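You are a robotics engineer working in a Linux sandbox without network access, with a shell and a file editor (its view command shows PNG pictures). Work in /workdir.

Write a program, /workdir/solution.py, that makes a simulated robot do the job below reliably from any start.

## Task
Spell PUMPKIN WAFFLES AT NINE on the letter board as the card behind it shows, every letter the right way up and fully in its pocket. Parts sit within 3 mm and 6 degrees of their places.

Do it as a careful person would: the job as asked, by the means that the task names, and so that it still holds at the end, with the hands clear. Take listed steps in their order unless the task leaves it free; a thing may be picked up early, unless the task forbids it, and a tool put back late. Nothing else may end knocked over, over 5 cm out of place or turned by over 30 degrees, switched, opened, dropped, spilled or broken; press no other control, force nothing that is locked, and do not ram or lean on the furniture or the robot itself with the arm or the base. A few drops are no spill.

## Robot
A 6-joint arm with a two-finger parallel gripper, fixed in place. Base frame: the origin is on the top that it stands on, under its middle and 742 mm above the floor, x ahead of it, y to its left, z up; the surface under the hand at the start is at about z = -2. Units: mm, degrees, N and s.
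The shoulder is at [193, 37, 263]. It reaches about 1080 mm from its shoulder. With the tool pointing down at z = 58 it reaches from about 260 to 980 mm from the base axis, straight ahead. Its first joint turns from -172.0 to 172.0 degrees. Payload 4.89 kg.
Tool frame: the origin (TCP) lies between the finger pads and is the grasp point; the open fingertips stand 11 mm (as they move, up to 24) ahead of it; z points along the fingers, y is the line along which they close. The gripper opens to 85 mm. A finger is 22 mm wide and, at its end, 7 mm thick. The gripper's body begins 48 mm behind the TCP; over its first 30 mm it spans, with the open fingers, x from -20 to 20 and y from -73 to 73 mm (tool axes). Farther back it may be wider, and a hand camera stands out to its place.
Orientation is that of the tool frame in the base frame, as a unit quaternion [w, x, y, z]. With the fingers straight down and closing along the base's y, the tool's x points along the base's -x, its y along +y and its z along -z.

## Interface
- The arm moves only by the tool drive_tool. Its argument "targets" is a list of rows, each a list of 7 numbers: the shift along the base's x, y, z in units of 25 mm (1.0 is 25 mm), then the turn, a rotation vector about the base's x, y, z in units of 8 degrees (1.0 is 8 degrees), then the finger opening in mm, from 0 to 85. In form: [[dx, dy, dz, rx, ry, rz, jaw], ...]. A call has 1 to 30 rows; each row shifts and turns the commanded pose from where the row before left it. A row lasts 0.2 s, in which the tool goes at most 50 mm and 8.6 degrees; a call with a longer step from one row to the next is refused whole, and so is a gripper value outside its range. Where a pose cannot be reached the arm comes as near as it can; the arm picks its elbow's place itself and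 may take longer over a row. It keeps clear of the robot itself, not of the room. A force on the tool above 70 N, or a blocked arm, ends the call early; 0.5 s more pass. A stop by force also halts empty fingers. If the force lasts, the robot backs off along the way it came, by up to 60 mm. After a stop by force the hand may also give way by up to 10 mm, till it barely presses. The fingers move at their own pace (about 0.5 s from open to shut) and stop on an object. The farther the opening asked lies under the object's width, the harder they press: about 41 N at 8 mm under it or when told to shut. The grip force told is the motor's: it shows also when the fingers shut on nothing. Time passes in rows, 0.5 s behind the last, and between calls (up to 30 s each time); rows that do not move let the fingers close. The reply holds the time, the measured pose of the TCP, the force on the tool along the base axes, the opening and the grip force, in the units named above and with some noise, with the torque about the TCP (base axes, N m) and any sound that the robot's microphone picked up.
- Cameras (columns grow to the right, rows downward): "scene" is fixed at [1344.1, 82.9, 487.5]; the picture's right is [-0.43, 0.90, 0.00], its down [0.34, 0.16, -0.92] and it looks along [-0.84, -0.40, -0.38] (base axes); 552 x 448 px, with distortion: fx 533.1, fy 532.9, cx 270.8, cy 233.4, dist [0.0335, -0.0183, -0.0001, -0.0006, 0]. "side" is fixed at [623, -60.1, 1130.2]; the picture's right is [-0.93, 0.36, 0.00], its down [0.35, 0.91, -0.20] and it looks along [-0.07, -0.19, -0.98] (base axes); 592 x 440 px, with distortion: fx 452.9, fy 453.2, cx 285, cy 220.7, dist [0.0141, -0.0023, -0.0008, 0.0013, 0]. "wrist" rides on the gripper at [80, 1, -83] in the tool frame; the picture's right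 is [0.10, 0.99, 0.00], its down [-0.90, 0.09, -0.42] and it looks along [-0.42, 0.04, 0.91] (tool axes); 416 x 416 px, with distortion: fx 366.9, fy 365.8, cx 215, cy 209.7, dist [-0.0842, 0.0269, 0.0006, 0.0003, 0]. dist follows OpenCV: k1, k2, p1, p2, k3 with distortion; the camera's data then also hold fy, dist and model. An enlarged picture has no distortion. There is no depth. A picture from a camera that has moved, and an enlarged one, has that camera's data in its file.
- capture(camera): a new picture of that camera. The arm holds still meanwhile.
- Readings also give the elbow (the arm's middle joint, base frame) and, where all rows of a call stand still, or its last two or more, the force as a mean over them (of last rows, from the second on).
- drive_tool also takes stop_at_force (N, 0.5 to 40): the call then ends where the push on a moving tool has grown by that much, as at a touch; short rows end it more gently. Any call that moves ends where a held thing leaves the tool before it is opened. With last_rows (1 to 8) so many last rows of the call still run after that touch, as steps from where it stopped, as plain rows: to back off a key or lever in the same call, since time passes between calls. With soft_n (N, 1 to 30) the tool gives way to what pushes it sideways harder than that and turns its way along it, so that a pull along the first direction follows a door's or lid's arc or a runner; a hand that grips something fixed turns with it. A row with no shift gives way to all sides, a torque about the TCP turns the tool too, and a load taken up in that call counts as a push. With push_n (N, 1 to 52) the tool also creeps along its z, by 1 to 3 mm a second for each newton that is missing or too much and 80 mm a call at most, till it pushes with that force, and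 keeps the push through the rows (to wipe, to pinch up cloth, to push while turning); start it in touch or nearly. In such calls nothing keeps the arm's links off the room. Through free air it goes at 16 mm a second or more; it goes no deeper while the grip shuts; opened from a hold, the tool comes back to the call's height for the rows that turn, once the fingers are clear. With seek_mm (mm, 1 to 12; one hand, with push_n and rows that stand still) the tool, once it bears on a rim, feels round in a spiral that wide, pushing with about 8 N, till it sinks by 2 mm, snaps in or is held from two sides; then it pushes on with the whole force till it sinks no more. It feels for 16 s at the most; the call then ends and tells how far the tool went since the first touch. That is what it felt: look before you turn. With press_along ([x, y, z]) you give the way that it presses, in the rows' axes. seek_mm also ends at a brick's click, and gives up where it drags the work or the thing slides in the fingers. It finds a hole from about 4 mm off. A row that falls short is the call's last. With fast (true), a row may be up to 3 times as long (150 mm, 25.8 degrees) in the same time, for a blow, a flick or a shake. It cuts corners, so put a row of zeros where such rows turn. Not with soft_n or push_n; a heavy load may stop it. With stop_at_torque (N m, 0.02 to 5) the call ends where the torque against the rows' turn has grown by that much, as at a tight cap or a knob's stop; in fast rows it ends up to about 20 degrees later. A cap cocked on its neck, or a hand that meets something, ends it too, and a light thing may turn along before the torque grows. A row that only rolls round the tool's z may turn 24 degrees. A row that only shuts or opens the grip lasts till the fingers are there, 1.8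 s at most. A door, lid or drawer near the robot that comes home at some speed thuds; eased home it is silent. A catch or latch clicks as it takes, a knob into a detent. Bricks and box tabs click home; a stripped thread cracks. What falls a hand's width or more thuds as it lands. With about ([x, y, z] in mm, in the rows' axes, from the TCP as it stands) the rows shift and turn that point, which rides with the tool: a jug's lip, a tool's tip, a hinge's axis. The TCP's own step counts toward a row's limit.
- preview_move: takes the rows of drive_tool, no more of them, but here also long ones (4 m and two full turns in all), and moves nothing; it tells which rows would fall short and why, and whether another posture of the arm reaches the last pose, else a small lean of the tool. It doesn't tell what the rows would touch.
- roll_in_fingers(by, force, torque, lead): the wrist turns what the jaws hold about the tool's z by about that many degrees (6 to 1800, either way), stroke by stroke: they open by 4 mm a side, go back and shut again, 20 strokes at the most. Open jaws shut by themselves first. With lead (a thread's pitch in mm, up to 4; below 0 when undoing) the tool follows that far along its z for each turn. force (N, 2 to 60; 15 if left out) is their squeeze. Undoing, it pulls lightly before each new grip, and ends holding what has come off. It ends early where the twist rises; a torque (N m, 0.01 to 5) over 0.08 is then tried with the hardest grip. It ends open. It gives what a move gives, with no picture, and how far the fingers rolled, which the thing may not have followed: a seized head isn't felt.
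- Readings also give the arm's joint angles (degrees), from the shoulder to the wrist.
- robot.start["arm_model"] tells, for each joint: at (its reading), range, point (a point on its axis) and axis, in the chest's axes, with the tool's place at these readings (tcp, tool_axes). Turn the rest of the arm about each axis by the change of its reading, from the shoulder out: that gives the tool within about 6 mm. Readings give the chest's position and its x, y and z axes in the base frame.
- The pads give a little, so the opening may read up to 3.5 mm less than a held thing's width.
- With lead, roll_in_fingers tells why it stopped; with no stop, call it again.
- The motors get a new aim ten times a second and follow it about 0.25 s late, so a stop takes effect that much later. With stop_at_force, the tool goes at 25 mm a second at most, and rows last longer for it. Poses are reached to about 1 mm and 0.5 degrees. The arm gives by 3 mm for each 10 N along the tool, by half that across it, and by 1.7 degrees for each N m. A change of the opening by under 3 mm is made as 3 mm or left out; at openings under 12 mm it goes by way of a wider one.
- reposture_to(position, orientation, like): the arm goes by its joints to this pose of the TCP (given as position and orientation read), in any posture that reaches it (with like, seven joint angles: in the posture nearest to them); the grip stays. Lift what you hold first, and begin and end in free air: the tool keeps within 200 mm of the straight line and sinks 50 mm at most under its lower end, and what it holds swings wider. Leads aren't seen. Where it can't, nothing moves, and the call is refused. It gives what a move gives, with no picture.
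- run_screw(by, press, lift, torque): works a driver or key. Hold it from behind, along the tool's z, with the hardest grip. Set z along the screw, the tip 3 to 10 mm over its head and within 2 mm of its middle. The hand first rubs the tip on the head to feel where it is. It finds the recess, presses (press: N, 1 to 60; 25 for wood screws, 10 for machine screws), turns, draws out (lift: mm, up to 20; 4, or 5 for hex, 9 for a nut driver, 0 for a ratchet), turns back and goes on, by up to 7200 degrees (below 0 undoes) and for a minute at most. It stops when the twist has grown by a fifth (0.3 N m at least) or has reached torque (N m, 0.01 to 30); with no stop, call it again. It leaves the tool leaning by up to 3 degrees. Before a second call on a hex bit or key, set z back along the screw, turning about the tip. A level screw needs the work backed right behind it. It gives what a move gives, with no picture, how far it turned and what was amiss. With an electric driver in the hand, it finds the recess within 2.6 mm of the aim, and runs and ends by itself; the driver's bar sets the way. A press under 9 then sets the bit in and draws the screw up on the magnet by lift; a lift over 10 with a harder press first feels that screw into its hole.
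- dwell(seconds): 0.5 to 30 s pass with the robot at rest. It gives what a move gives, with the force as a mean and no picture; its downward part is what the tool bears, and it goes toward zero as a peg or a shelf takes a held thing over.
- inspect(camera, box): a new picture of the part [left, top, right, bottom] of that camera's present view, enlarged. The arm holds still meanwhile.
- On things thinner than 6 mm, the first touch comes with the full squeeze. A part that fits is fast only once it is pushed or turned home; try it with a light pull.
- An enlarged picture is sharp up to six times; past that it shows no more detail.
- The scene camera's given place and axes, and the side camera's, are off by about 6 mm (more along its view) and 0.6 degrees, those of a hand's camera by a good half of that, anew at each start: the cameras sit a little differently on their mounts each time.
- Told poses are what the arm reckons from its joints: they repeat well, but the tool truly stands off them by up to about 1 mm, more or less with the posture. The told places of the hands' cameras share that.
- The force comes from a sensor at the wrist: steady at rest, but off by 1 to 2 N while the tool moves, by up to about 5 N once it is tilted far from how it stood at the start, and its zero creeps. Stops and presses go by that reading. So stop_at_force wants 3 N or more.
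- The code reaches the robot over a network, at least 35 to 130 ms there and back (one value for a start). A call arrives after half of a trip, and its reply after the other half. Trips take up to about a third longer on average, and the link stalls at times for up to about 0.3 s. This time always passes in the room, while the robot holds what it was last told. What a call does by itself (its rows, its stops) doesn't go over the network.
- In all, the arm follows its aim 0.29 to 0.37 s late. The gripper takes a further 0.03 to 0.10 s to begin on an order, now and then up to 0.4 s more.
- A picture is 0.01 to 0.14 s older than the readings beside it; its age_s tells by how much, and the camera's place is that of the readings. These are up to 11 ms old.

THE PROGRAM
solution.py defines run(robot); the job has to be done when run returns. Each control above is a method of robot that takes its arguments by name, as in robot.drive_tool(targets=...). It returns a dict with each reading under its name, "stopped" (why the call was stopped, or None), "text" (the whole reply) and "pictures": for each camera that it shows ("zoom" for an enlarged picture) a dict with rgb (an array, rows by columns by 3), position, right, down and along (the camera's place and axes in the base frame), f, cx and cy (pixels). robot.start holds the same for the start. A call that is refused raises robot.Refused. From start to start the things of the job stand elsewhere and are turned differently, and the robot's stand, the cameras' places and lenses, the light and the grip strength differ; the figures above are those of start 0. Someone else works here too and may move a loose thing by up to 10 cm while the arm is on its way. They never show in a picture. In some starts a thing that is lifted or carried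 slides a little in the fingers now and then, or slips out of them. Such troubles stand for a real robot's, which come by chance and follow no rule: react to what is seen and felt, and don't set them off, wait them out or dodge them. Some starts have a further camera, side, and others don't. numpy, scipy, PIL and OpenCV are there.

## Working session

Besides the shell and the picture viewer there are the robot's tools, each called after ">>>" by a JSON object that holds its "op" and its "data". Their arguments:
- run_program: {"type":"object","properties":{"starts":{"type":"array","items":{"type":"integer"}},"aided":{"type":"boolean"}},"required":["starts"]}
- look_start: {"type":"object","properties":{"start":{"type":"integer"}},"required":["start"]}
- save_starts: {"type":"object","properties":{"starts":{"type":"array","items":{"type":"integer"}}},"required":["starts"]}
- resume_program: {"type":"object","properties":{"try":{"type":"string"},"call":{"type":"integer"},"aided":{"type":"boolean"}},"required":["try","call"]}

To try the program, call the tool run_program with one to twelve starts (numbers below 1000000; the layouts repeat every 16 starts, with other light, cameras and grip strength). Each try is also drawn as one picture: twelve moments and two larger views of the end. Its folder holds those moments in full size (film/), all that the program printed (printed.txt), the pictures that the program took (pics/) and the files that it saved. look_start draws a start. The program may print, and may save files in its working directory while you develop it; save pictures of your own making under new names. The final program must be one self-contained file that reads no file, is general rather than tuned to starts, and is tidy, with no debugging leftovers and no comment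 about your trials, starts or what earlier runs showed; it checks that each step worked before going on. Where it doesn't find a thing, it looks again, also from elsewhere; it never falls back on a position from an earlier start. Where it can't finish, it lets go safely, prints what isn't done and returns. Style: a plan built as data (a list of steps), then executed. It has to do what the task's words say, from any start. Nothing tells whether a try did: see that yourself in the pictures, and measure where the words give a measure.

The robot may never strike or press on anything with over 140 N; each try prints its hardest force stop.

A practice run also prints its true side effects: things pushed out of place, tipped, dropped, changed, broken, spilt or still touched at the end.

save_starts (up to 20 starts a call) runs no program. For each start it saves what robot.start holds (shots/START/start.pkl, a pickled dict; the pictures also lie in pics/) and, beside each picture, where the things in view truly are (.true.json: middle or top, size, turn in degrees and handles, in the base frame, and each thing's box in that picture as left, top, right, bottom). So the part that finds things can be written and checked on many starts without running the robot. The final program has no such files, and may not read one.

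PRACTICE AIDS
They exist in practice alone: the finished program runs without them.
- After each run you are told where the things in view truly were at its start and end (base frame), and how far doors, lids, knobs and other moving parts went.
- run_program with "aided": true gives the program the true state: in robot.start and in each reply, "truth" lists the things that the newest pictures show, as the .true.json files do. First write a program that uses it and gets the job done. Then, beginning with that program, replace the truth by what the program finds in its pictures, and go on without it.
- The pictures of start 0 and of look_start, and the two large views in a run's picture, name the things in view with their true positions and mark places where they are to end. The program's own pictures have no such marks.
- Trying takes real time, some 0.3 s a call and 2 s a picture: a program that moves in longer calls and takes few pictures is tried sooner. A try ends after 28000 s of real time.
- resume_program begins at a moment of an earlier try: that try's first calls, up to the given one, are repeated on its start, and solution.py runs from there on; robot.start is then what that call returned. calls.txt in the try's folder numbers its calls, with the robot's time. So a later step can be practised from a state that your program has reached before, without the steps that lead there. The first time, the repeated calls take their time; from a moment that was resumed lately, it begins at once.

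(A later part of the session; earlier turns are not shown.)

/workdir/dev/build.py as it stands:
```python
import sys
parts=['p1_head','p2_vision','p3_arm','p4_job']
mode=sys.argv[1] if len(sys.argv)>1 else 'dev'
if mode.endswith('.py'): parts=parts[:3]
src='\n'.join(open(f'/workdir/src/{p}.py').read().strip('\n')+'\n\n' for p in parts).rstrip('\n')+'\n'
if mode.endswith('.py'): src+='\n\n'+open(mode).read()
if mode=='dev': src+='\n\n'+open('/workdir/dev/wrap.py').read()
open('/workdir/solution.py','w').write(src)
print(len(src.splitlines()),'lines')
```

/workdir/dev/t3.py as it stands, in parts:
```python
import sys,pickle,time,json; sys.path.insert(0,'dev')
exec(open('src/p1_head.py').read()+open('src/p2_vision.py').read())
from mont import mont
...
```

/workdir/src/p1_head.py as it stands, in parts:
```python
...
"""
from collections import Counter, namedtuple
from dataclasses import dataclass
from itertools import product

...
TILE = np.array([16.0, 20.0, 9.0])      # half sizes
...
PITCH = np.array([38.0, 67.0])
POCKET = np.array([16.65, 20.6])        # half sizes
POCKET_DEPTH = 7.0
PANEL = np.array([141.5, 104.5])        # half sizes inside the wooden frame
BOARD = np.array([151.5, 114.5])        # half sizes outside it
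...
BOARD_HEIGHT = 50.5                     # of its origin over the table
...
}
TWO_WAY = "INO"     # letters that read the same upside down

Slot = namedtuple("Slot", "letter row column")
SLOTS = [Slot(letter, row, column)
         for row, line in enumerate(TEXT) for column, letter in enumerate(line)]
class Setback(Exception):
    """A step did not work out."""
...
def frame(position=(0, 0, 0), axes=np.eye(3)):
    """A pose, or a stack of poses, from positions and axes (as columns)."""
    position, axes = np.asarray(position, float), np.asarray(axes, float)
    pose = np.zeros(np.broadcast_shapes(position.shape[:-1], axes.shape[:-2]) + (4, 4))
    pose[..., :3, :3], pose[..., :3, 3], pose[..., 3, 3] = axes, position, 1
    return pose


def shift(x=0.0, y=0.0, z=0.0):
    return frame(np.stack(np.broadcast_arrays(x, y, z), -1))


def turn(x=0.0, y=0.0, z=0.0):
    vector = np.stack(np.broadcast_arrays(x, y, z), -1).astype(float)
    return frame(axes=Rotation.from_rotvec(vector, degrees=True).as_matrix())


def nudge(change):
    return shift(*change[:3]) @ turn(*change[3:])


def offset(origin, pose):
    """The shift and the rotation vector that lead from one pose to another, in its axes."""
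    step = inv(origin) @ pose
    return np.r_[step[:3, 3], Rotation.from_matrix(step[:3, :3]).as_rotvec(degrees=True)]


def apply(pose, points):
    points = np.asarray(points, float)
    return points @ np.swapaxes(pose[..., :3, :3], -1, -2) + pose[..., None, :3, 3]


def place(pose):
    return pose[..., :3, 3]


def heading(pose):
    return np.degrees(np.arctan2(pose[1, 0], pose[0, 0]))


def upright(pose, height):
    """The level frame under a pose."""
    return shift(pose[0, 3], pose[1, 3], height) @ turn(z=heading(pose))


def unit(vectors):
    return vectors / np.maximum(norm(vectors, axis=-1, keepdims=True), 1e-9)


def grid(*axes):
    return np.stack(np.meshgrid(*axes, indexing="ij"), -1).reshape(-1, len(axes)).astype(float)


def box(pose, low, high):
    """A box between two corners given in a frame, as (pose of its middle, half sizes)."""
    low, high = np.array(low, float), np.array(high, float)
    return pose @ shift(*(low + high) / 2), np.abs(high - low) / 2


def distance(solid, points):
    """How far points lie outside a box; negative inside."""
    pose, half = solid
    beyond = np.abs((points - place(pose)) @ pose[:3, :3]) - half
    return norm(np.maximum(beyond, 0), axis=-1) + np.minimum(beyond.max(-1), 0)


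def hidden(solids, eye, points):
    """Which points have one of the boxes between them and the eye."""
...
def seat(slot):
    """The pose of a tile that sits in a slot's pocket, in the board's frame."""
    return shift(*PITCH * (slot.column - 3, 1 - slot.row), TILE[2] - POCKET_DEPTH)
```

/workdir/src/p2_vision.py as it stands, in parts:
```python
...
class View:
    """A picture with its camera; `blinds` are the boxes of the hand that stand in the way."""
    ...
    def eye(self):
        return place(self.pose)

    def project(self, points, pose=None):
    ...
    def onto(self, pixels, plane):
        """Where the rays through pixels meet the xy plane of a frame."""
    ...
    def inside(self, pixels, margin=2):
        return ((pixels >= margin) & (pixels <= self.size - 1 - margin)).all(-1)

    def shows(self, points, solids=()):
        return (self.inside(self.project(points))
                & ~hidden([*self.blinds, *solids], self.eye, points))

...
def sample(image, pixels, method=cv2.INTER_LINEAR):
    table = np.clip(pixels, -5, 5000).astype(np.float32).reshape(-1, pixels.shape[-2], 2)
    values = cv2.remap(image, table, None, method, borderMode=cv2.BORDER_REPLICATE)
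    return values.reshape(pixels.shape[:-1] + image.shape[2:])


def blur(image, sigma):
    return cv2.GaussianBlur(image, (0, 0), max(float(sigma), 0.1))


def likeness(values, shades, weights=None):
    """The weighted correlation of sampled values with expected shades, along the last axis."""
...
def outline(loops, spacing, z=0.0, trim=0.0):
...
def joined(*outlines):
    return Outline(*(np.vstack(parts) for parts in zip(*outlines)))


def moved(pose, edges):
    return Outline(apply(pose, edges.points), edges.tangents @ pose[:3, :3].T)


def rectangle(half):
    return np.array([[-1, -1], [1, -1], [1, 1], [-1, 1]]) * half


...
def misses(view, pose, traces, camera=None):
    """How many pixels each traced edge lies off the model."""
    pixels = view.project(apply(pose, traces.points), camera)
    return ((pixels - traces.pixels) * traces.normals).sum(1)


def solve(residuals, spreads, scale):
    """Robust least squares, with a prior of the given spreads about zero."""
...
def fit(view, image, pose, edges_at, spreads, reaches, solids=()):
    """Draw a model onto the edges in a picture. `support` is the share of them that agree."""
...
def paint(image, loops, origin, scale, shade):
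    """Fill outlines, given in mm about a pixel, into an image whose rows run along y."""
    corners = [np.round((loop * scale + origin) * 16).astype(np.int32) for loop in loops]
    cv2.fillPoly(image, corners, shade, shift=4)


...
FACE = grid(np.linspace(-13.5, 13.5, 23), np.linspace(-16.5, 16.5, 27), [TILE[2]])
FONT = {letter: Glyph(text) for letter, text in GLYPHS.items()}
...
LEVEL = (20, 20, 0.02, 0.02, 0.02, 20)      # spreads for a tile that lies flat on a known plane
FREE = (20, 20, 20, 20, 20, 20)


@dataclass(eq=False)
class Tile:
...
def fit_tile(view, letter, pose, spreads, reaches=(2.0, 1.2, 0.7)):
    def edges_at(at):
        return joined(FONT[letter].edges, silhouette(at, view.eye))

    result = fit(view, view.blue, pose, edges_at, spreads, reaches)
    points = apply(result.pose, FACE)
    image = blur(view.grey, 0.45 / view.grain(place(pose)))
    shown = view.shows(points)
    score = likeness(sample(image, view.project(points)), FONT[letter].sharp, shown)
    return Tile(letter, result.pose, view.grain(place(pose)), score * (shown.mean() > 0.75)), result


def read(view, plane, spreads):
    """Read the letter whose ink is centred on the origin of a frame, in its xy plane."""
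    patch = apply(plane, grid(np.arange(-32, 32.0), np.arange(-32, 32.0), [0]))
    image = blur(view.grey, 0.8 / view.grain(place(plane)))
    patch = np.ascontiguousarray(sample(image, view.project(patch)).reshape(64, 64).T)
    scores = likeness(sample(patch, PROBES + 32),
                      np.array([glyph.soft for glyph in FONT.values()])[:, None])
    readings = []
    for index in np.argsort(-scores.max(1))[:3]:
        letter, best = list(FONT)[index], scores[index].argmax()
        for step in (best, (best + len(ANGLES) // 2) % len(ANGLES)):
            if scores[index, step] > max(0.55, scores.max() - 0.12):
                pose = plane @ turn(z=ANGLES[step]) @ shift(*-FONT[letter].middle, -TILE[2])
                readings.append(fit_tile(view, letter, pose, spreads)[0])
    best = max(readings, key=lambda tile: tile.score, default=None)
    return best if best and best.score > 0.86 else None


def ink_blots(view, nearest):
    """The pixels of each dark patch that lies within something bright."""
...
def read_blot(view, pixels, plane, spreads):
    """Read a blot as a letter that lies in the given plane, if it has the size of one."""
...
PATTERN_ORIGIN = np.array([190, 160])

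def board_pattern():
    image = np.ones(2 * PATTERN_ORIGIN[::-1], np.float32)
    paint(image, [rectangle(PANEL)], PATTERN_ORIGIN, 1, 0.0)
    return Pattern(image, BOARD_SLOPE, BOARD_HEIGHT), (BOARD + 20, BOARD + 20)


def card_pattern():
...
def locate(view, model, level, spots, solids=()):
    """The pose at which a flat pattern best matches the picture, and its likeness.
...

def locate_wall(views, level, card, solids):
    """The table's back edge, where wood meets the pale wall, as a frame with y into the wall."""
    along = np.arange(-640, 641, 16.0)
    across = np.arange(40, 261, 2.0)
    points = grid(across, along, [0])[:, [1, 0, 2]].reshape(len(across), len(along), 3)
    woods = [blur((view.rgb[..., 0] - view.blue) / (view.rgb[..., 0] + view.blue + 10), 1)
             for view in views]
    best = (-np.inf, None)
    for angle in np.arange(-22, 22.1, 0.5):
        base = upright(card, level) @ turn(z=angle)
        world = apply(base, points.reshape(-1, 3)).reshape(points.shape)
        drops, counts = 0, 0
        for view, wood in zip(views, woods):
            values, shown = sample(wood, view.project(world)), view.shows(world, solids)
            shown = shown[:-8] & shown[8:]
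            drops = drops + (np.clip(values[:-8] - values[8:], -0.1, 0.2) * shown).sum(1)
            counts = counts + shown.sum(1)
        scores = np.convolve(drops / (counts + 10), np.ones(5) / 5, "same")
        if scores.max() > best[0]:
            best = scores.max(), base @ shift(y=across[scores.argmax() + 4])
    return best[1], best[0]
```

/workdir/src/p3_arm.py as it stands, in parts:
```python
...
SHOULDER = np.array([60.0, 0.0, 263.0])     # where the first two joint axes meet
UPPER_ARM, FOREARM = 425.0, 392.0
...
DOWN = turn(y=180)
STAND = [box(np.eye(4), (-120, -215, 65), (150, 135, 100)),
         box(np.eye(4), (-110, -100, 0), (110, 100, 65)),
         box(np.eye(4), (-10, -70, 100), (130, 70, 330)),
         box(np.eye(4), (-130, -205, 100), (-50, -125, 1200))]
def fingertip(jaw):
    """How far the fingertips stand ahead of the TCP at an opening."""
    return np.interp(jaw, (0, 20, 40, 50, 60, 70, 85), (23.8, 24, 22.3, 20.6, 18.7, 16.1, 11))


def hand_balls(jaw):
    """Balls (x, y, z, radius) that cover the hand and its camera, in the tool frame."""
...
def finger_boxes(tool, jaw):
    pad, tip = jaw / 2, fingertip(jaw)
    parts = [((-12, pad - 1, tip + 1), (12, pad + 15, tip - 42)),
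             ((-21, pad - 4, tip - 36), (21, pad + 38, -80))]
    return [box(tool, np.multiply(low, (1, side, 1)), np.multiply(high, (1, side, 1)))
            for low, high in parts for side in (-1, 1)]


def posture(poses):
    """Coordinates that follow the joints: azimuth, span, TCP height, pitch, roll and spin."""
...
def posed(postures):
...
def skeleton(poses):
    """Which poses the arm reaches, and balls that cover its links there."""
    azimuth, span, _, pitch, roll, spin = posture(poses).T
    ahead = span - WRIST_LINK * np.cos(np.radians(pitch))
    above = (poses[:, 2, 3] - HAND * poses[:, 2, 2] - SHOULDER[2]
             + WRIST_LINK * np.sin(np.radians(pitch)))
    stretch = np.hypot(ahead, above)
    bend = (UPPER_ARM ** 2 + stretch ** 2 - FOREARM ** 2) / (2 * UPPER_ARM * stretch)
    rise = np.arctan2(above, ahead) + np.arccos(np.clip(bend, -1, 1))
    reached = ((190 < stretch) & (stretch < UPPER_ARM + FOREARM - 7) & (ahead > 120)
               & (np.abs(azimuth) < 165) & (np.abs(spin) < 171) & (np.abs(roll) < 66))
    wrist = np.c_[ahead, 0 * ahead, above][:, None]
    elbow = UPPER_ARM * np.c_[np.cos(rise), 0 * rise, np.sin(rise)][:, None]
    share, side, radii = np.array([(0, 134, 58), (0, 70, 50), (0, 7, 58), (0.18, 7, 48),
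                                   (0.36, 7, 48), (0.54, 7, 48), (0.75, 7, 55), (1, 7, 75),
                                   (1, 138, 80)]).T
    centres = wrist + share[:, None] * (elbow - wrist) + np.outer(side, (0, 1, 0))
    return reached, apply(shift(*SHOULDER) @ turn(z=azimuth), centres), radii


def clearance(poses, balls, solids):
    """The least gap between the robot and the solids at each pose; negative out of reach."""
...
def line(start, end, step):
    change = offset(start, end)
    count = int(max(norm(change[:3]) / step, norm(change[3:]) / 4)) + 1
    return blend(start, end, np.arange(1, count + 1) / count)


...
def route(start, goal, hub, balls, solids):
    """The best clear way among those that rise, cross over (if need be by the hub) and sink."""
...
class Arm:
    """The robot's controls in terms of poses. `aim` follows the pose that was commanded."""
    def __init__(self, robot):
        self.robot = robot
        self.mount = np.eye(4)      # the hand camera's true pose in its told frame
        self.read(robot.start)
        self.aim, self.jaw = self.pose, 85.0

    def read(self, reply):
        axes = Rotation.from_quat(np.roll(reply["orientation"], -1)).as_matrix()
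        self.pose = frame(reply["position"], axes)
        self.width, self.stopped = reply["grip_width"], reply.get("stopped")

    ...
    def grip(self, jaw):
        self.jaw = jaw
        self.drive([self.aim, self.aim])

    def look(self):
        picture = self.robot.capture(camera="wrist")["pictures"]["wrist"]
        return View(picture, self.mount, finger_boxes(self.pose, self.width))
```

```bash
cd /workdir; python3 - <<'EOF'
import re
p='src/p1_head.py'; s=open(p).read()
s=s.replace('PANEL = np.array([141.5, 104.5])','PANEL = np.array([142.4, 105.6])')
s=s.replace('TWO_WAY = "INO"     # letters that read the same upside down\n','')
s=s.replace("from collections import Counter, namedtuple\nfrom dataclasses import dataclass\n","from collections import Counter, namedtuple\nfrom dataclasses import dataclass, replace\n")
s=s.replace('''def distance(solid, points):''','''def grown(solids, margin):
    return [(pose, half + margin) for pose, half in solids]


def distance(solid, points):''')
open(p,'w').write(s)

p='src/p3_arm.py'; s=open(p).read()
s=s.replace('(190 < stretch) & (stretch < UPPER_ARM + FOREARM - 7)','(160 < stretch) & (stretch < UPPER_ARM + FOREARM - 5)')
s=s.replace('''        self.aim, self.jaw = self.pose, 85.0
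''','''        self.aim, self.jaw = self.pose, 85.0
        self.view = self.look()
''')
s=s.replace('''        return View(picture, self.mount, finger_boxes(self.pose, self.width))
''','''        self.view = View(picture, self.mount, finger_boxes(self.pose, self.width))
        self.camera = inv(self.pose) @ self.view.pose
        return self.view

    def effort(self, poses):
        """About how many rows it takes to get to each pose."""
        change = np.abs(posture(poses) - posture(self.aim[None]))
        return (change / (4, 42, 42, 8, 8, 8)).max(1)
''')
s=s.replace("        self.view = self.look()\n","        self.look()\n")
open(p,'w').write(s)

p='src/p2_vision.py'; s=open(p).read()
s=s.replace('''def board_pattern():
    image = np.ones(2 * PATTERN_ORIGIN[::-1], np.float32)
    paint(image, [rectangle(PANEL)], PATTERN_ORIGIN, 1, 0.0)
''','''def board_pattern(filled=()):
    image = np.ones(2 * PATTERN_ORIGIN[::-1], np.float32)
    paint(image, [rectangle(PANEL)], PATTERN_ORIGIN, 1, 0.0)
    for slot in filled:
        paint(image, [rectangle(TILE[:2])], PATTERN_ORIGIN + place(seat(slot))[:2], 1, 1.0)
''')
s=s.replace('''def locate_wall(''','''def board_edges(slots, framed):
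    """The rims of some pockets, with or without the frame's inner edge."""
    rims = outline([rectangle(POCKET) + place(seat(slot))[:2] for slot in slots], 3, trim=3)
    return joined(rims, outline([rectangle(PANEL)], 5, z=1.3, trim=6)) if framed else rims


def calibrate(sightings, board, mount):
    """The board's pose and the camera's mount that best explain (view, traces) of the board."""
    def residuals(change):
        return np.concatenate([
            misses(view, board @ nudge(change[:6]), traces, view.told @ mount @ nudge(change[6:]))
            for view, traces in sightings])

    for scale in (30, 4, 0.6, 0.6):
        change = solve(residuals, (20, 20, 20, 5, 5, 5, 2, 2, 2, 0.3, 0.3, 0.3), scale)
        board, mount = board @ nudge(change[:6]), mount @ nudge(change[6:])
    return board, mount, np.median(np.abs(residuals(np.zeros(12))))


def locate_wall(''')
s=s.replace('''    return Tile(letter, result.pose, view.grain(place(pose)), score * (shown.mean() > 0.75)), result''',
'''    sound = shown.mean() > 0.75 and result.support > 0.55
    return Tile(letter, result.pose, view.grain(place(pose)), score * sound)''')
s=s.replace("readings.append(fit_tile(view, letter, pose, spreads)[0])","readings.append(fit_tile(view, letter, pose, spreads))")
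s=s.replace("return best if best and best.score > 0.86 else None","return best if best and best.score > LEGIBLE else None")
s=s.replace('''FREE = (20, 20, 20, 20, 20, 20)
''','''FREE = (20, 20, 20, 20, 20, 20)
LEGIBLE = 0.88                              # the least score of a letter that counts as read
''')
open(p,'w').write(s)
EOF
cat > src/p4_job.py <<'EOF'
# ------------------------------------------------------------------ what is where

class Scene:
    """What is known about the table and the things on it."""

    def __init__(self):
        self.level = 0.0
        self.board = self.card = self.wall = None
        self.loose = []         # tiles that lie about
        self.filled = set()     # slots that hold their tile
        self.ground = []        # points known to be on the table

    def board_solids(self):
        return [box(self.board, (*-BOARD, -30), (*BOARD, 0)),
                box(upright(self.board, self.level), (-BOARD[0], 0, 0), (*BOARD, 48))]

    def card_solids(self):
        return [] if self.card is None else [
            box(self.card, (-152, -95, -8), (152, 125, 2)),
            box(upright(self.card, self.level), (-125, -68, 0), (125, 100, 22))]

    def furniture(self):
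        return [*STAND, *self.card_solids(), *self.board_solids()]

    def seated(self):
        return [(self.board @ seat(slot), TILE) for slot in self.filled]

    def bounds(self, top):
        """The robot's stand, the card, the wall, and the table as if it were `top` higher."""
        solids = [*grown(STAND, 3), *grown(self.card_solids(), 6),
                  box(shift(z=self.level), (-3000, -3000, -300), (3000, 3000, top))]
        if self.wall is not None:
            solids += [box(self.wall, (-3000, -10, 0), (3000, 500, 2000)),
                       box(self.wall, (-3000, -28, 200), (3000, 500, 300))]
        return solids

    def obstacles(self):
        """What a travelling hand keeps away from, wherever the tiles may lie."""
        solids = self.bounds(2 * TILE[2]) + [tile.solid for tile in self.loose
                                             if tile.pose[2, 3] > self.level + 12]
        if self.board is not None:
            solids.append(box(self.board, (*-BOARD, -80), (*BOARD, 12)))
        return solids

    def surroundings(self, point):
        """What a hand that works at a point must not touch."""
        tiles = [solid for solid in [tile.solid for tile in self.loose] + self.seated()
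                 if norm(place(solid[0]) - point) < 200]
        sides = [(pose, half + (3, 3, 0)) for pose, half in self.board_solids()]
        return [*self.bounds(0), *sides, *tiles]

    def lacking(self, letters):
        return Counter(letters) - Counter(tile.letter for tile in self.loose)

    def note(self, view, hiding=()):
        """Bring the loose tiles up to date with a picture."""
        plane = shift(z=self.level + 2 * TILE[2])
        solids = [*self.furniture(), *hiding]
        found = []
        for pixels in ink_blots(view, view.eye[2] - plane[2, 3]):
            spot = view.onto(pixels.mean(0), plane)
            fresh = all(norm(spot[0] - place(tile.pose)) > 22 for tile in found)
            in_room = self.wall is None or apply(inv(self.wall), spot)[0, 1] < 0
            if fresh and in_room and view.shows(spot, solids)[0]:
                found += filter(None, [read_blot(view, pixels, plane, LEVEL)])
        for tile in list(self.loose):
            twin = next((new for new in found if norm(place(new.pose) - place(tile.pose)) < 25),
                        None)
            if twin:
                found.remove(twin)
                if twin.grain < 1.2 * tile.grain or norm(place(twin.pose) - place(tile.pose)) > 6:
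                    vars(tile).update(vars(twin))
            elif (view.grain(place(tile.pose)) < 1.2
                  and view.shows(apply(tile.pose, FACE), solids).all()
                  and fit_tile(view, tile.letter, tile.pose, LEVEL).score < 0.7):
                self.loose.remove(tile)
        self.loose += found
        self.ground += [place(tile.pose)[:2] for tile in found]

    def cells(self):
        """Points at the height of a tile's face, all over the table within the arm's reach."""
        middle = apply(inv(self.wall), [place(self.board)])[0, 0]
        cells = apply(self.wall, grid(middle + np.arange(-780, 781, 30), np.arange(-840, -40, 30),
                                      [2 * TILE[2]]))
        free = norm(cells - SHOULDER, axis=1) < 1160
        for height in (0, 25, 65):
            for solid in self.furniture():
                free &= distance(solid, cells + (0, 0, height)) > 4
        return cells[free]

    def fit_board(self, view, guess, spreads, reaches, hiding=(), framed=True):
        edges = board_edges([slot for slot in SLOTS if slot not in self.filled], framed)
        tiles = [(guess @ seat(slot), TILE) for slot in self.filled]
        return fit(view, view.grey, guess, lambda _: edges, spreads, reaches,
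                   grown([*tiles, *hiding], 2))

    def spot_board(self, view, guess, spread, hiding=()):
        """Find the board in a picture, up to `spread` mm from a guess."""
        near = np.linspace(-spread, spread, 11)
        spots = grid(near, near, np.linspace(-30, 30, 9)) + (*place(guess)[:2], heading(guess))
        pose, _ = locate(view, board_pattern(self.filled), self.level, spots, hiding)
        return self.fit_board(view, pose, FREE, (8, 5, 3, 1.5, 1), hiding)


# ------------------------------------------------------------------ ways to hold a tile

OVERLAP = 9.5       # of the fingertips and a tile that goes into its pocket
PAD = 11.0          # half the width of a finger
HOVER = 65.0        # how far over its seat a tile is measured in the fingers
CUBE_TURNS = frame(axes=Rotation.create_group("O").as_matrix().round())
PINCHES = grid((0, 90, 180, 270), (-56, -48, -40, -30, -20, -10, 0, 10, 20, 30, 40, 48, 56),
               (-14, -7, 0, 7, 14), (-8, -4, 0, 4, 8), (9, 16))
Grasp = namedtuple("Grasp", "pose held width jaw cost")


def resting(pose):
    """A tile's frame, turned so that z comes out of its uppermost face."""
    frames = pose @ CUBE_TURNS
    return frames[frames[:, 2, 2].argmax()]


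def half_sizes(frames, tile_pose):
    return np.abs((inv(frames) @ tile_pose)[..., :3, :3]) @ TILE


def way_out(poses):
    """The poses that lead from a grasp up past the neighbours and back to where it is viewed."""
    lifted = shift(z=22) @ poses
    return [lifted, lifted @ shift(z=-42)]


def room_for(poses, width, jaw, solids, others):
    """The least gap as the hand comes in open, shuts on a tile and leaves again."""
    lifted, back = way_out(poses)
    opened = [clearance(stage, hand_balls(jaw), solids)
              for stage in (poses, shift(z=10) @ poses, lifted, back)]
    return np.min([*opened, clearance(poses, hand_balls(width), others)], 0)


def layings(held, width):
    """The ways to lay a held tile flat by tilting the hand about the line that it closes along.

    Gives the tool's poses over a point of the table, how far the lettered face then points up,
    and whether the fingers stay off the table.
    """
    axes = held[:, None] @ CUBE_TURNS
    axes = axes[axes[..., 1, 1] > 0.8].reshape(len(held), 4, 4, 4)
    heights = half_sizes(axes, held[:, None])[..., 2]
    tools = shift(z=heights) @ inv(axes)
    tips = tools[..., 2, 3] + tools[..., 2, 2] * np.reshape(fingertip(width), (-1, 1))
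    clear = (tools[..., 2, 2] < -0.53) & (tips - PAD * np.abs(tools[..., 2, 0]) > 1.5)
    return tools, (tools @ held[:, None])[..., 2, 2], clear


def fits_pocket(scene, slot, held):
    """Whether the hand can lower a tile, held in each of these ways, into its pocket."""
    seated = scene.board @ seat(slot)
    tools = inv(held)
    tips = tools[:, 2, 3] + tools[:, 2, 2] * fingertip(2 * TILE[1]) - PAD * np.abs(tools[:, 2, 0])
    able = (np.abs(tools[:, 1, 1]) > 0.99) & (tools[:, 2, 2] < -0.96) & (tips > -4)
    for lift in (4, HOVER):
        able[able] &= clearance(seated @ shift(z=lift) @ tools[able], hand_balls(48),
                                scene.bounds(0)) > 0
    return able


def best_grasp(scene, arm, tile, slot):
    """The plainest way to pinch a tile: one that leads straight into its pocket, if any."""
    spin, tilt, twist, slide, gap = PINCHES.T
    rest = resting(tile.pose)
    half = half_sizes(rest @ turn(z=spin), tile.pose)
    width, lean = 2 * half[:, 1].round(), np.sin(np.radians(tilt))
    plain = (tilt == 0) & (half[:, 1] > 19) & (tile.pose[2, 2] > 0.8)
    depth = np.where(plain, OVERLAP, np.minimum(16, 2 * half[:, 2] - PAD * np.abs(lean) - 4))
    pinch = (shift(slide - PAD * lean, 0, half[:, 2] - depth) @ DOWN @ turn(y=tilt)
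             @ shift(z=-fingertip(width)))
    poses = rest @ turn(z=spin + twist) @ pinch
    held = inv(rest @ turn(z=spin) @ pinch) @ tile.pose
    plain[plain] = fits_pocket(scene, slot, held[plain])
    _, upward, clear = layings(held, width)
    cost = (10 * ~plain + 30 * (1 - np.where(clear, upward, -9).max(1)) + np.abs(tilt) / 12
            + (tilt < 0) + np.abs(twist) / 6 + np.abs(slide) / 4 + 1.5 * (gap < 16)
            + arm.effort(poses) / 30)
    solids = scene.surroundings(place(tile.pose))
    others = [solid for solid in solids if solid[0] is not tile.pose]
    order = [i for i in np.argsort(cost) if cost[i] < 100]
    order = np.array(order)[skeleton(poses[order])[0]]
    best = Grasp(None, None, 0, 0, np.inf)
    for start in range(0, len(order), 40):
        batch = order[start:start + 40]
        if cost[batch[0]] >= best.cost:
            break
        for size, jaw in set(zip(width[batch], width[batch] + gap[batch])):
            part = batch[(width[batch] == size) & (gap[batch] == jaw - size)]
            room = room_for(poses[part], size, jaw, solids, others)
            total = np.where(room > 0.5, cost[part] + np.maximum(3.5 - room, 0), np.inf)
            if total.min() < best.cost:
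                i = part[total.argmin()]
                best = Grasp(poses[i], held[i], size, jaw, total.min())
    return best


# ------------------------------------------------------------------ the job

class Job:
    def __init__(self, robot):
        self.robot, self.arm, self.scene = robot, Arm(robot), Scene()
        self.held = None        # the tile in the fingers, with its pose in the tool frame
        self.hub = self.arm.pose

    # -------------------------------------------------------------- moving and looking

    def load(self):
        return [(self.arm.pose @ self.held.pose, TILE)] if self.held else []

    def balls(self):
        balls = hand_balls(max(self.arm.jaw, self.arm.width))
        if self.held:
            centres = apply(self.held.pose, grid((-8, 8), (-12, 0, 12), [0]))
            balls = np.vstack([balls, np.c_[centres, np.full(6, 11)]])
        return balls

    def drive(self, poses, **options):
        """Move, and notice if the held tile has gone."""
        arrived = self.arm.drive(poses, **options)
        if self.held and self.arm.width < self.arm.jaw + 5:
            letter, self.held = self.held.letter, None
            raise Setback(f"the {letter} slipped out of the fingers")
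        return arrived

    def travel(self, goal, jaw=None):
        self.arm.jaw = self.arm.jaw if jaw is None else jaw
        way = route(self.arm.aim, goal, self.hub, self.balls(), self.scene.obstacles())
        if not self.drive(way) or norm(offset(goal, self.arm.pose)) > 6:
            raise Setback(f"the arm fell short: {self.arm.stopped}")

    def follow(self, corners, step, **options):
        """Go in straight lines from corner to corner."""
        legs = zip([self.arm.aim, *corners], corners)
        return self.drive(np.concatenate([line(a, b, step) for a, b in legs]), **options)

    def viewpoints(self, target, reach, pitches=(0, 25), rolls=(0,)):
        """Clear tool poses from which the camera looks at a point from that far away."""
        yaw, pitch, roll = grid(np.arange(0, 360, 30), pitches, rolls).T
        sight = apply(self.arm.camera, [(0, -0.08 * reach, reach)])[0]
        poses = frame(target) @ turn(z=yaw) @ DOWN @ turn(roll, pitch) @ shift(*-sight)
        return poses[clearance(poses, self.balls(), self.scene.obstacles()) > 25]

    def look_from(self, poses):
        """Take a picture from the first of these poses that the arm can get to."""
        for pose in poses:
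            try:
                route(self.arm.aim, pose, self.hub, self.balls(), self.scene.obstacles())
            except Setback:
                continue
            self.travel(pose, None if self.held else 85)
            return self.arm.look()
        raise Setback("there is no place to look from")

    def look_at(self, target, reach, pitches=(0, 25)):
        poses = self.viewpoints(target, reach, pitches)
        return self.look_from(poses[np.argsort(self.arm.effort(poses))] if len(poses) else [])

    # -------------------------------------------------------------- getting to know the table

    def overviews(self):
        """Pictures that may show the board: from the fixed cameras, then from all round."""
        for name in ("scene", "side"):
            if name in self.robot.start["pictures"]:
                yield View(self.robot.capture(camera=name)["pictures"][name])
        high = posture(self.arm.pose[None])
        for spin in (-135, -45, 45, 135):
            high[0, 2:] = 400, 0, 0, spin
            yield self.look_from(posed(high))
        yield View(self.robot.capture(camera="scene")["pictures"]["scene"])

    def find_board(self):
        scene = self.scene
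        spots = grid(np.arange(100, 900, 25), np.arange(-800, 800, 25), np.arange(0, 360, 15))
        spots = spots[np.abs(norm(spots[:, :2] - SHOULDER[:2], axis=1) - 570) < 300]
        for overview in self.overviews():
            guess, score = locate(overview, board_pattern(), scene.level, spots)
            if score > 0.7:
                view = self.look_at(place(guess), 400, [0])
                best = max((scene.spot_board(view, guess @ turn(z=angle), 70)
                            for angle in (0, 180)), key=lambda result: result.support)
                if best.support > 0.7:
                    scene.board = best.pose
                    self.hub = frame(place(best.pose)) @ DOWN
                    return
        raise Setback("the board is not to be seen")

    def look_across(self, facing, angle, height):
        """Look out from over the board, at an angle to the y axis of a frame."""
        over = shift(*place(self.scene.board)[:2], self.scene.level + height)
        return self.look_from([over @ turn(z=heading(facing) + angle + 90 + slack) @ shift(x=-30)
                               @ DOWN @ turn(y=-25) for slack in (0, 12, -12, 24, -24)])

    def find_card(self):
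        scene = self.scene
        angle, side, back = grid(heading(scene.board) + np.arange(-72, 73, 6),
                                 np.arange(-180, 181, 12), np.arange(200, 420, 10)).T
        poses = frame(place(scene.board)) @ turn(z=angle) @ shift(side, back)
        spots = np.c_[place(poses)[:, :2], angle]
        for angle, height in ((0, 310), (35, 310), (-35, 310), (65, 350), (-65, 350), (0, 380)):
            view = self.look_across(scene.board, angle, height)
            pose, score = locate(view, card_pattern(), scene.level, spots)
            if score > 0.62 and view.shows(place(pose)[None])[0]:
                scene.card = pose
                return
        raise Setback("the card is not to be seen behind the board")

    def find_wall(self):
        """Find the wall behind the card; if it doesn't show, keep in front of the card's back."""
        scene, views = self.scene, []
        for angles in ((-35, 35), (-55, 55)):
            views += [self.look_across(scene.card, angle, 310) for angle in angles]
            wall, score = locate_wall(views, scene.level, scene.card, scene.furniture())
            if score > 0.04:
                scene.wall = wall
                return
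        scene.wall = upright(scene.card, scene.level) @ shift(y=100)

    def calibrate_camera(self):
        """Measure the camera's mount and the table's height on views of the board."""
        scene, arm, sightings = self.scene, self.arm, []
        side = np.sign(posture(arm.pose[None])[0, 5]) or 1
        for spin, pitch, roll, reach in ((150, 25, 0, 330), (105, 0, 22, 280), (60, -15, 0, 330),
                                         (15, 30, 0, 240), (-30, 5, -22, 330), (-75, -12, 0, 260),
                                         (-120, 30, 15, 330), (-160, 0, -18, 240)):
            poses = self.viewpoints(place(scene.board), reach, [pitch], [roll])
            if len(poses):
                view = self.look_from(poses[np.argsort(abs(posture(poses)[:, 5] - side * spin))])
                result = scene.spot_board(view, scene.board, 30)
                if result.support > 0.6:
                    rims = scene.fit_board(view, result.pose, FREE, (1.5, 1), framed=False)
                    sightings.append((view, rims.traces))
        if len(sightings) < 5:
            raise Setback("too few pictures show the board")
        board, mount, error = calibrate(sightings, scene.board, arm.mount)
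        if error > 0.6:
            raise Setback("the pictures of the board don't agree")
        level = board[2, 3] - BOARD_HEIGHT
        scene.card, scene.wall = shift(z=level - scene.level) @ np.array([scene.card, scene.wall])
        scene.board, scene.level, arm.mount = board, level, mount
        scene.ground += list(apply(board, np.c_[rectangle(BOARD), np.zeros(4)])[:, :2])

    def covered(self, pose, cells, grain):
        """Which cells the camera shows well, with the tool at a pose."""
        view, camera = self.arm.view, pose @ self.arm.camera
        rays = cells - place(camera)
        good = (view.inside(view.project(cells, camera), 22 / grain)
                & (norm(rays, axis=1) < grain * view.focal[0]) & (unit(rays)[:, 2] < -0.62))
        solids = grown(finger_boxes(pose, 85), 5) + grown(self.scene.furniture(), 3)
        good[good] = ~hidden(solids, place(camera), cells[good])
        return good

    def search(self, letters, centre):
        """Look over the table, outward from a point and ever closer, until the letters show."""
        scene = self.scene
        for grain in (1.45, 1.0):
            cells = scene.cells()
            while len(cells) and scene.lacking(letters):
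                index = (norm(cells - centre, axis=1)
                         + 0.3 * norm(cells - place(self.arm.pose), axis=1)).argmin()
                near = cells[norm(cells - cells[index], axis=1) < 190 * grain]
                poses = np.concatenate([
                    self.viewpoints(target, 0.74 * grain * self.arm.view.focal[0], (-15, 0, 25, 45))
                    for target in (cells[index], near.mean(0))])
                shown = np.array([self.covered(pose, cells, grain) for pose in poses], bool)
                if len(poses) and shown[:, index].any():
                    worth = shown.sum(1) * shown[:, index] / (1 + self.arm.effort(poses) / 60)
                    scene.note(self.look_from(poses[np.argsort(-worth)]))
                    done = self.covered(self.arm.pose, cells, grain)
                else:
                    done = norm(cells - cells[index], axis=1) < 45
                done[index] = True
                cells = cells[~done]
            if not scene.lacking(letters):
                return

    def find_tiles(self):
        self.search([slot.letter for slot in SLOTS if slot.letter != " "], place(self.scene.board))

    # -------------------------------------------------------------- handling tiles

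    def take(self, slot):
        """Pick up a tile with the slot's letter, after a close look at it."""
        scene, arm = self.scene, self.arm
        centre, viewed = place(arm.pose), None
        for _ in range(8):
            self.search(slot.letter, centre)
            options = [(best_grasp(scene, arm, tile, slot), tile)
                       for tile in scene.loose if tile.letter == slot.letter]
            grasp, tile = min(options, key=lambda option: option[0].cost - (option[1] is viewed),
                              default=(None, None))
            if grasp is None or grasp.pose is None:
                raise Setback("its tile can't be reached" if grasp else "its tile is not found")
            lifted, back = way_out(grasp.pose)
            change = offset(back, arm.pose)
            if tile is viewed and norm(change[:3]) < 16 and norm(change[3:]) < 16:
                break
            self.travel(back, grasp.jaw)
            centre, tile.score = place(tile.pose), 0.0
            scene.note(arm.look())
            viewed = tile if tile.score else None
            if not viewed and tile in scene.loose:
                scene.loose.remove(tile)
        else:
            raise Setback("its tile is not where it was seen")
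        arm.jaw = grasp.jaw
        self.follow([back, lifted], 14)
        if self.follow([grasp.pose], 5, stop_at_force=7):
            arm.grip(grasp.width - 14)
            if abs(arm.width - grasp.width + 1) < 3:
                scene.loose.remove(tile)
                self.held = replace(tile, pose=inv(arm.pose) @ grasp.pose @ grasp.held)
                self.follow([lifted, back], 12)
                return
            arm.grip(grasp.jaw)
        self.follow([lifted, back], 14)
        raise Setback("the fingers did not get hold of its tile")

    def measure_held(self, view):
        """Measure how the tile sits in the fingers, where it may have slid and turned."""
        held, tool = self.held, self.arm.pose
        spreads = np.r_[5, 5, 5, 0.1 + 3 * np.abs(held.pose[1, :3])]
        seen = fit_tile(view, held.letter, tool @ held.pose, spreads, (2, 1.2, 0.7, 0.7))
        if seen.score < 0.96:
            x, z, angle = grid(np.arange(-14, 14.1, 2), np.arange(-6, 12.1, 2),
                               np.arange(-48, 49, 8)).T
            trials = (tool @ shift(x, 0, z) @ frame(place(held.pose)) @ turn(y=angle)
                      @ frame(axes=held.pose[:3, :3]))
            image = blur(view.grey, 0.9 / view.grain(place(tool)))
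            scores = likeness(sample(image, view.project(apply(trials, FACE))),
                              FONT[held.letter].soft)
            fits = [fit_tile(view, held.letter, trials[i], spreads, (3, 2, 1.2, 0.7, 0.7))
                    for i in np.argsort(-scores)[:5]]
            seen = max([seen, *fits], key=lambda tile: tile.score)
        if seen.score > LEGIBLE:
            held.pose = inv(tool) @ seen.pose
        return seen.score > LEGIBLE

    def let_go(self, gap):
        self.held = None
        self.arm.grip(self.arm.width + gap)

    def free_spots(self):
        """Places on the table with room for a tile and the hand, the best first."""
        scene = self.scene
        cells = scene.cells()
        cells = cells[Delaunay(scene.ground).find_simplex(cells[:, :2]) >= 0]
        room = np.min([distance(solid, cells) - 40 for solid in scene.bounds(-200)[:-3]
                       + scene.board_solids()]
                      + [distance(tile.solid, cells) for tile in scene.loose], 0)
        awkward = np.maximum(np.abs(norm((cells - SHOULDER)[:, :2], axis=1) - 560) - 190, 0)
        cost = (np.maximum(65 - room, 0) * 10 + awkward * 4
                + norm(cells - place(self.arm.pose), axis=1) / 4)
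        return cells[np.argsort(cost)[:12], :2]

    def set_down(self):
        """Lay the held tile on a free spot, with its letter as far up as the hand can turn it."""
        scene, arm = self.scene, self.arm
        checked = None
        for _ in range(5):
            tools, upward, clear = layings(self.held.pose[None], arm.width)
            tool = tools[0, (upward + 5 * clear - 0.1 * tools[..., 2, 2]).argmax()]
            for spot in self.free_spots() if checked is None else [checked, *self.free_spots()]:
                poses = shift(*spot, scene.level) @ turn(z=np.arange(0, 360, 20)) @ tool
                solids = scene.surroundings(np.r_[spot, 0])
                taken = any(distance(tile.solid, np.r_[spot, scene.level + 9]) < 30
                            for tile in scene.loose)
                poses = poses[room_for(shift(z=3) @ poses, arm.width, arm.width + 14,
                                       solids, solids) > 2]
                if len(poses) and not taken:
                    goal = poses[arm.effort(poses).argmin()]
                    break
            else:
                raise Setback("there is no free spot for the tile")
            if spot is checked and arm.effort(way_out(goal)[1][None])[0] < 1.5:
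                break
            self.travel(way_out(goal)[1])
            view = arm.look()
            self.measure_held(view)
            scene.note(view, grown(self.load(), 3))
            checked = spot
        lifted, back = way_out(goal)
        self.follow([back, lifted], 12)
        self.follow([shift(z=-8) @ goal], 3, stop_at_force=4)
        tile = replace(self.held, pose=goal @ self.held.pose, grain=np.inf)
        self.let_go(14)
        scene.loose.append(tile)
        self.follow(way_out(arm.aim), 14)

    def refind_board(self):
        """Find the board again after it has been moved."""
        scene = self.scene
        for reach in (420, 480, 380):
            view = self.look_at(place(scene.board), reach)
            result = scene.spot_board(view, scene.board, 130, self.load())
            if result.support > 0.6:
                pose = upright(result.pose, scene.board[2, 3])
                scene.board = pose @ inv(upright(scene.board, scene.board[2, 3])) @ scene.board
                scene.board = scene.fit_board(view, scene.board, LEVEL, (3, 1.5), self.load()).pose
                return
        raise Setback("the board is not to be seen")

    def track_board(self, view):
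        """Correct the board's pose by a close picture; tell whether it is still in its place."""
        scene = self.scene
        result = scene.fit_board(view, scene.board, (3, 3, 0.005, 0.001, 0.001, 0.1),
                                 (3, 1.5, 1), self.load(), framed=False)
        steady = result.support > 0.4 and norm(offset(scene.board, result.pose)) < 3
        if steady:
            scene.board = result.pose
        return steady

    def insert(self, slot):
        """Lower the held tile into its pocket and let go; tell whether that could be done."""
        scene, arm = self.scene, self.arm

        def over(height):
            return scene.board @ seat(slot) @ shift(z=height) @ inv(self.held.pose)

        def height():
            return offset(scene.board @ seat(slot), arm.pose @ self.held.pose)[2]

        for attempt in range(4):
            if not fits_pocket(scene, slot, self.held.pose[None])[0]:
                return False
            self.travel(over(HOVER))
            view = arm.look()
            if not self.measure_held(view) or not fits_pocket(scene, slot, self.held.pose[None])[0]:
                return False
            if not self.track_board(view):
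                self.refind_board()
                continue
            self.follow([over(HOVER - 25), over(24)], 14)
            if self.follow([over(POCKET_DEPTH + 3)], 5, stop_at_force=5):
                self.follow([over(POCKET_DEPTH + 1.5), over(-4)], 2, stop_at_force=5)
                if attempt and 4.5 < height() < POCKET_DEPTH + 1.5:
                    self.drive([arm.aim] * 3, push_n=8, seek_mm=4)
            if height() < 4:
                back = over(HOVER)
                self.let_go(9)
                self.follow([arm.aim @ shift(z=-15), back], 14)
                return True
            self.follow([arm.aim @ shift(z=-12), over(HOVER)], 12)
        return False

    def is_seated(self, view, slot):
        """Whether the picture shows the slot's letter upright and fully in its pocket."""
        pose = self.scene.board @ seat(slot)
        tile = fit_tile(view, slot.letter, pose, (2, 2, 2, 2, 2, 2), (2, 1.2, 0.7, 0.7))
        error = np.abs(offset(pose, tile.pose))
        return tile.score > LEGIBLE and (error < (2, 2, 2.5, 4, 4, 3)).all()

    def fill(self, slot):
        if slot in self.scene.filled:
            return
        for _ in range(5):
            self.take(slot)
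            if self.insert(slot):
                if not self.is_seated(self.arm.look(), slot):
                    raise Setback("the tile is not seen in its pocket")
                self.scene.filled.add(slot)
                return
            self.set_down()
        raise Setback("the tile would not go into its pocket")

    def check_board(self):
        scene = self.scene
        for half in (-1, 1):
            view = self.look_at(apply(scene.board, [(60 * half, 0, 0)])[0], 290, [25])

    def withdraw(self):
        if self.held:
            self.set_down()
        self.travel(shift(z=max(0, 220 - self.arm.aim[2, 3])) @ self.arm.aim)


# ------------------------------------------------------------------ the plan

Step = namedtuple("Step", "name action arguments")
PREPARATION = [
    Step("find the board", Job.find_board, ()),
    Step("find the card", Job.find_card, ()),
    Step("find the wall", Job.find_wall, ()),
    Step("calibrate the hand camera", Job.calibrate_camera, ()),
    Step("find the tiles", Job.find_tiles, ()),
]
SPELLING = [
    *(Step(f"put {slot.letter} in row {slot.row + 1}, pocket {slot.column + 1}", Job.fill, (slot,))
      for slot in SLOTS if slot.letter != " "),
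    Step("check the board", Job.check_board, ()),
]
FINISH = Step("clear the hand", Job.withdraw, ())


def carry_out(job, step, tries):
    for _ in range(tries):
        try:
            step.action(job, *step.arguments)
            return True
        except (Setback, job.robot.Refused) as setback:
            print(f"Setback in '{step.name}': {setback}")
    return False


def run(robot):
    job = Job(robot)
    undone = SPELLING
    if all(carry_out(job, step, 3) for step in PREPARATION):
        for _ in range(1):
            undone = [step for step in SPELLING if not carry_out(job, step, 2)]
            if not undone:
                break
    carry_out(job, FINISH, 2)
    print("Not done: " + "; ".join(step.name for step in undone) if undone else "Done.")
EOF
cat > dev/wrap.py <<'EOF'
# ---- development wrapper (not part of the final program)
import pickle, copy, time, traceback
np.set_printoptions(suppress=True, precision=2, linewidth=200)
_run = run
_G = dict(log=[], job=None, states=[], trace=[])


def dbg(*a):
    _G["trace"].append(f"[{len(_G['log'])}] " + " ".join(str(x) for x in a))


class Recorder:
    def __init__(self, robot):
        self._r = robot
        self.start, self.Refused = robot.start, robot.Refused

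    def __getattr__(self, name):
        def call(**kw):
            reply = getattr(self._r, name)(**kw)
            _G["log"].append((name, reply, kw))
            if reply.get("stopped") or "sound" in reply.get("text", "") or "heard" in reply.get("text", ""):
                dbg("   reply:", reply.get("stopped"), {k: v for k, v in reply.items() if "sound" in k or "hear" in k}, "F", reply.get("force"), "w", reply.get("grip_width"), "t", reply.get("clock"))
            return reply
        return call


def _watch(owner, name, after=None):
    inner = getattr(owner, name) if isinstance(owner, type) else owner[name]

    def outer(*a, **k):
        before = copy.deepcopy(a[0].held) if isinstance(a[0], Job) else copy.deepcopy(getattr(a[0], "board", None))
        try:
            r = inner(*a, **k)
        except Setback as e:
            dbg(name, "RAISED", e)
            raise
        dbg(name, after(r, before, *a) if after else r)
        return r
    setattr(owner, name, outer) if isinstance(owner, type) else owner.__setitem__(name, outer)


_watch(globals(), "locate", lambda r, b, *a: f"{place(r[0])} {heading(r[0]):.1f} score {r[1]:.2f}")
_watch(globals(), "locate_wall", lambda r, b, *a: f"card at {offset(r[0], upright(a[2], a[1]))[[1, 5]]} score {r[1]:.3f}")
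_watch(globals(), "calibrate", lambda r, b, *a: f"n {len(a[0])} level {r[0][2, 3] - BOARD_HEIGHT:.2f} tilt {offset(upright(r[0], 0), r[0])[3:]} mount {offset(np.eye(4), r[1])} err {r[2]:.2f}")
_watch(globals(), "best_grasp", lambda r, b, *a: f"{a[2].letter} at {place(a[2].pose)} {heading(a[2].pose):.0f} cost {r.cost:.1f} jaw {r.jaw}" + (f" tilt {np.degrees(np.arccos(min(1, -r.pose[2, 2]))):.0f}" if r.pose is not None else ""))
_watch(Scene, "spot_board", lambda r, b, *a: f"support {r.support:.2f} err {r.error:.2f}")
_watch(Scene, "note", lambda r, b, s, *a: "".join(sorted(t.letter or "?" for t in s.loose)))
_watch(Job, "measure_held", lambda r, b, j, v: f"{r} slid {offset(b.pose, j.held.pose)} at {place(j.held.pose)}")
_watch(Job, "is_seated", lambda r, b, j, v, s: (lambda t: f"{r} {s.letter} {t.score:.2f} {offset(j.scene.board @ seat(s), t.pose)}")(fit_tile(v, s.letter, j.scene.board @ seat(s), (2,) * 6, (2, 1.2, .7, .7))))
for _n in ("take", "insert", "set_down", "refind_board"):
    _watch(Job, _n)
_fb = Scene.fit_board


def _fit_board(s, view, guess, spreads, *a, **k):
    r = _fb(s, view, guess, spreads, *a, **k)
    if spreads[0] == 3:
        dbg(f"track support {r.support:.2f} n {r.traces.tried} moved {offset(guess, r.pose)[[0, 1, 2, 5]]}")
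    return r


Scene.fit_board = _fit_board
_dr = Job.drive


def _drive(j, poses, **k):
    r = _dr(j, poses, **k)
    if j.held and k and j.scene.board is not None:
        p = offset(j.scene.board, j.arm.pose @ j.held.pose)[:3]
        if abs(p[0]) < 140 and abs(p[1]) < 100:
            dbg("   lowered", k, np.r_[(p[:2] + PITCH / 2) % PITCH - PITCH / 2, p[2] - 2])
    return r


Job.drive = _drive
_co = carry_out


def carry_out(job, step, tries):
    _G["job"] = job
    dbg("== STEP", step.name, "cpu %.0f" % time.process_time())
    _G["states"].append((len(_G["log"]), step.name, copy.deepcopy(vars(job.scene)), job.arm.mount))
    return _co(job, step, tries)


def run(robot):
    try:
        _run(Recorder(robot))
    except Exception:
        dbg(traceback.format_exc())
        print(traceback.format_exc()[-600:])
    finally:
        open("trace.txt", "w").write("\n".join(_G["trace"]) + "\n")
        states = [(n, name, dict(s, loose=[vars(t) for t in s["loose"]], filled=[tuple(x) for x in s["filled"]]), m) for n, name, s, m in _G["states"]]
        pickle.dump(dict(start=robot.start, log=_G["log"], states=states), open("log.pkl", "wb"))
EOF
python3 dev/build.py dev && python3 -c "
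import solution"; python3 - <<'EOF'
import sys; sys.path.insert(0,'/workdir')
from solution import *
print(apply(DOWN@turn(y=30),[[0,0,-100]]), apply(DOWN@turn(y=30),[[88,0,-97]]))
EOF
```

```text
1478 lines
[[50.   0.  86.6]] [[-27.71   0.   128.  ]]
```

>>> {"op": "run_program", "data": {"starts": [0]}}

```text
start 0: the program ran to its end; ended at 1243 s after 760 calls; force stops 0; side effects: none; picture: runs/009_start0/film.png
truly, at the start (base frame, mm): letter p tile middle [810.0, -227.0, 7.0], turned 83.0 degrees; letter u tile middle [348.0, -514.0, 7.0], turned -58.0 degrees; letter m tile middle [354.0, -78.0, 7.0], turned -111.0 degrees; letter p tile middle [264.0, -178.0, 7.0], turned 111.0 degrees; letter k tile middle [462.0, -201.0, 7.0], turned -170.0 degrees; letter i tile middle [421.0, -530.0, 7.0], turned -57.0 degrees; letter n tile middle [107.0, -436.0, 7.0], turned 53.0 degrees; letter w tile middle [182.0, -231.0, 7.0], turned 16.0 degrees; letter a tile middle [778.0, -362.0, 7.0], turned -67.0 degrees; letter f tile middle [719.0, -548.0, 7.0], turned -171.0 degrees; letter f tile middle [234.0, -380.0, 7.0], turned -5.0 degrees; letter l tile middle [675.0, -634.0, 7.0], turned -34.0 degrees; letter e tile middle [308.0, -323.0, 7.0], turned 73.0 degrees; letter s tile middle [116.0, -557.0, 7.0], turned -169.0 degrees; letter a tile middle [726.0, -453.0, 7.0], turned -83.0 degrees; letter t tile middle [170.0, -158.0, 7.0], turned -10.0 degrees
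truly, at the end (base frame, mm): letter p tile middle [597.0, -472.0, 64.0], turned 171.0 degrees; letter u tile middle [560.0, -467.0, 64.0], turned 171.0 degrees; letter m tile middle [523.0, -461.0, 64.0], turned 171.0 degrees; letter p tile middle [485.0, -455.0, 64.0], turned 171.0 degrees; letter k tile middle [447.0, -450.0, 64.0], turned 172.0 degrees; letter i tile middle [421.0, -530.0, 7.0], turned -57.0 degrees; letter n tile middle [429.0, -315.0, 36.0], turned 171.0 degrees; letter w tile middle [608.0, -408.0, 50.0], turned 172.0 degrees; letter a tile middle [569.0, -402.0, 50.0], turned 171.0 degrees; letter f tile middle [532.0, -396.0, 50.0], turned 171.0 degrees; letter f tile middle [495.0, -391.0, 50.0], turned 172.0 degrees; letter l tile middle [457.0, -385.0, 50.0], turned 171.0 degrees; letter e tile middle [391.0, -309.0, 36.0], turned 171.0 degrees; letter s tile middle [382.0, -374.0, 50.0], turned 171.0 degrees; letter a tile middle [617.0, -343.0, 36.0], turned 172.0 degrees; letter t tile middle [579.0, -338.0, 36.0], turned 171.0 degrees
Setback in 'put P in row 1, pocket 4': the tile is not seen in its pocket
Setback in 'put P in row 1, pocket 4': there is no place to look from
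Setback in 'put K in row 1, pocket 5': the tile is not seen in its pocket
Setback in 'put K in row 1, pocket 5': there is no place to look from
Setback in 'put I in row 1, pocket 6': the tile would not go into its pocket
Setback in 'put I in row 1, pocket 6': the tile would not go into its pocket
Setback in 'put I in row 3, pocket 5': the tile would not go into its pocket
Setback in 'put I in row 3, pocket 5': the tile would not go into its pocket
Not done: put P in row 1, pocket 4; put K in row 1, pocket 5; put I in row 1, pocket 6; put I in row 3, pocket 5
```

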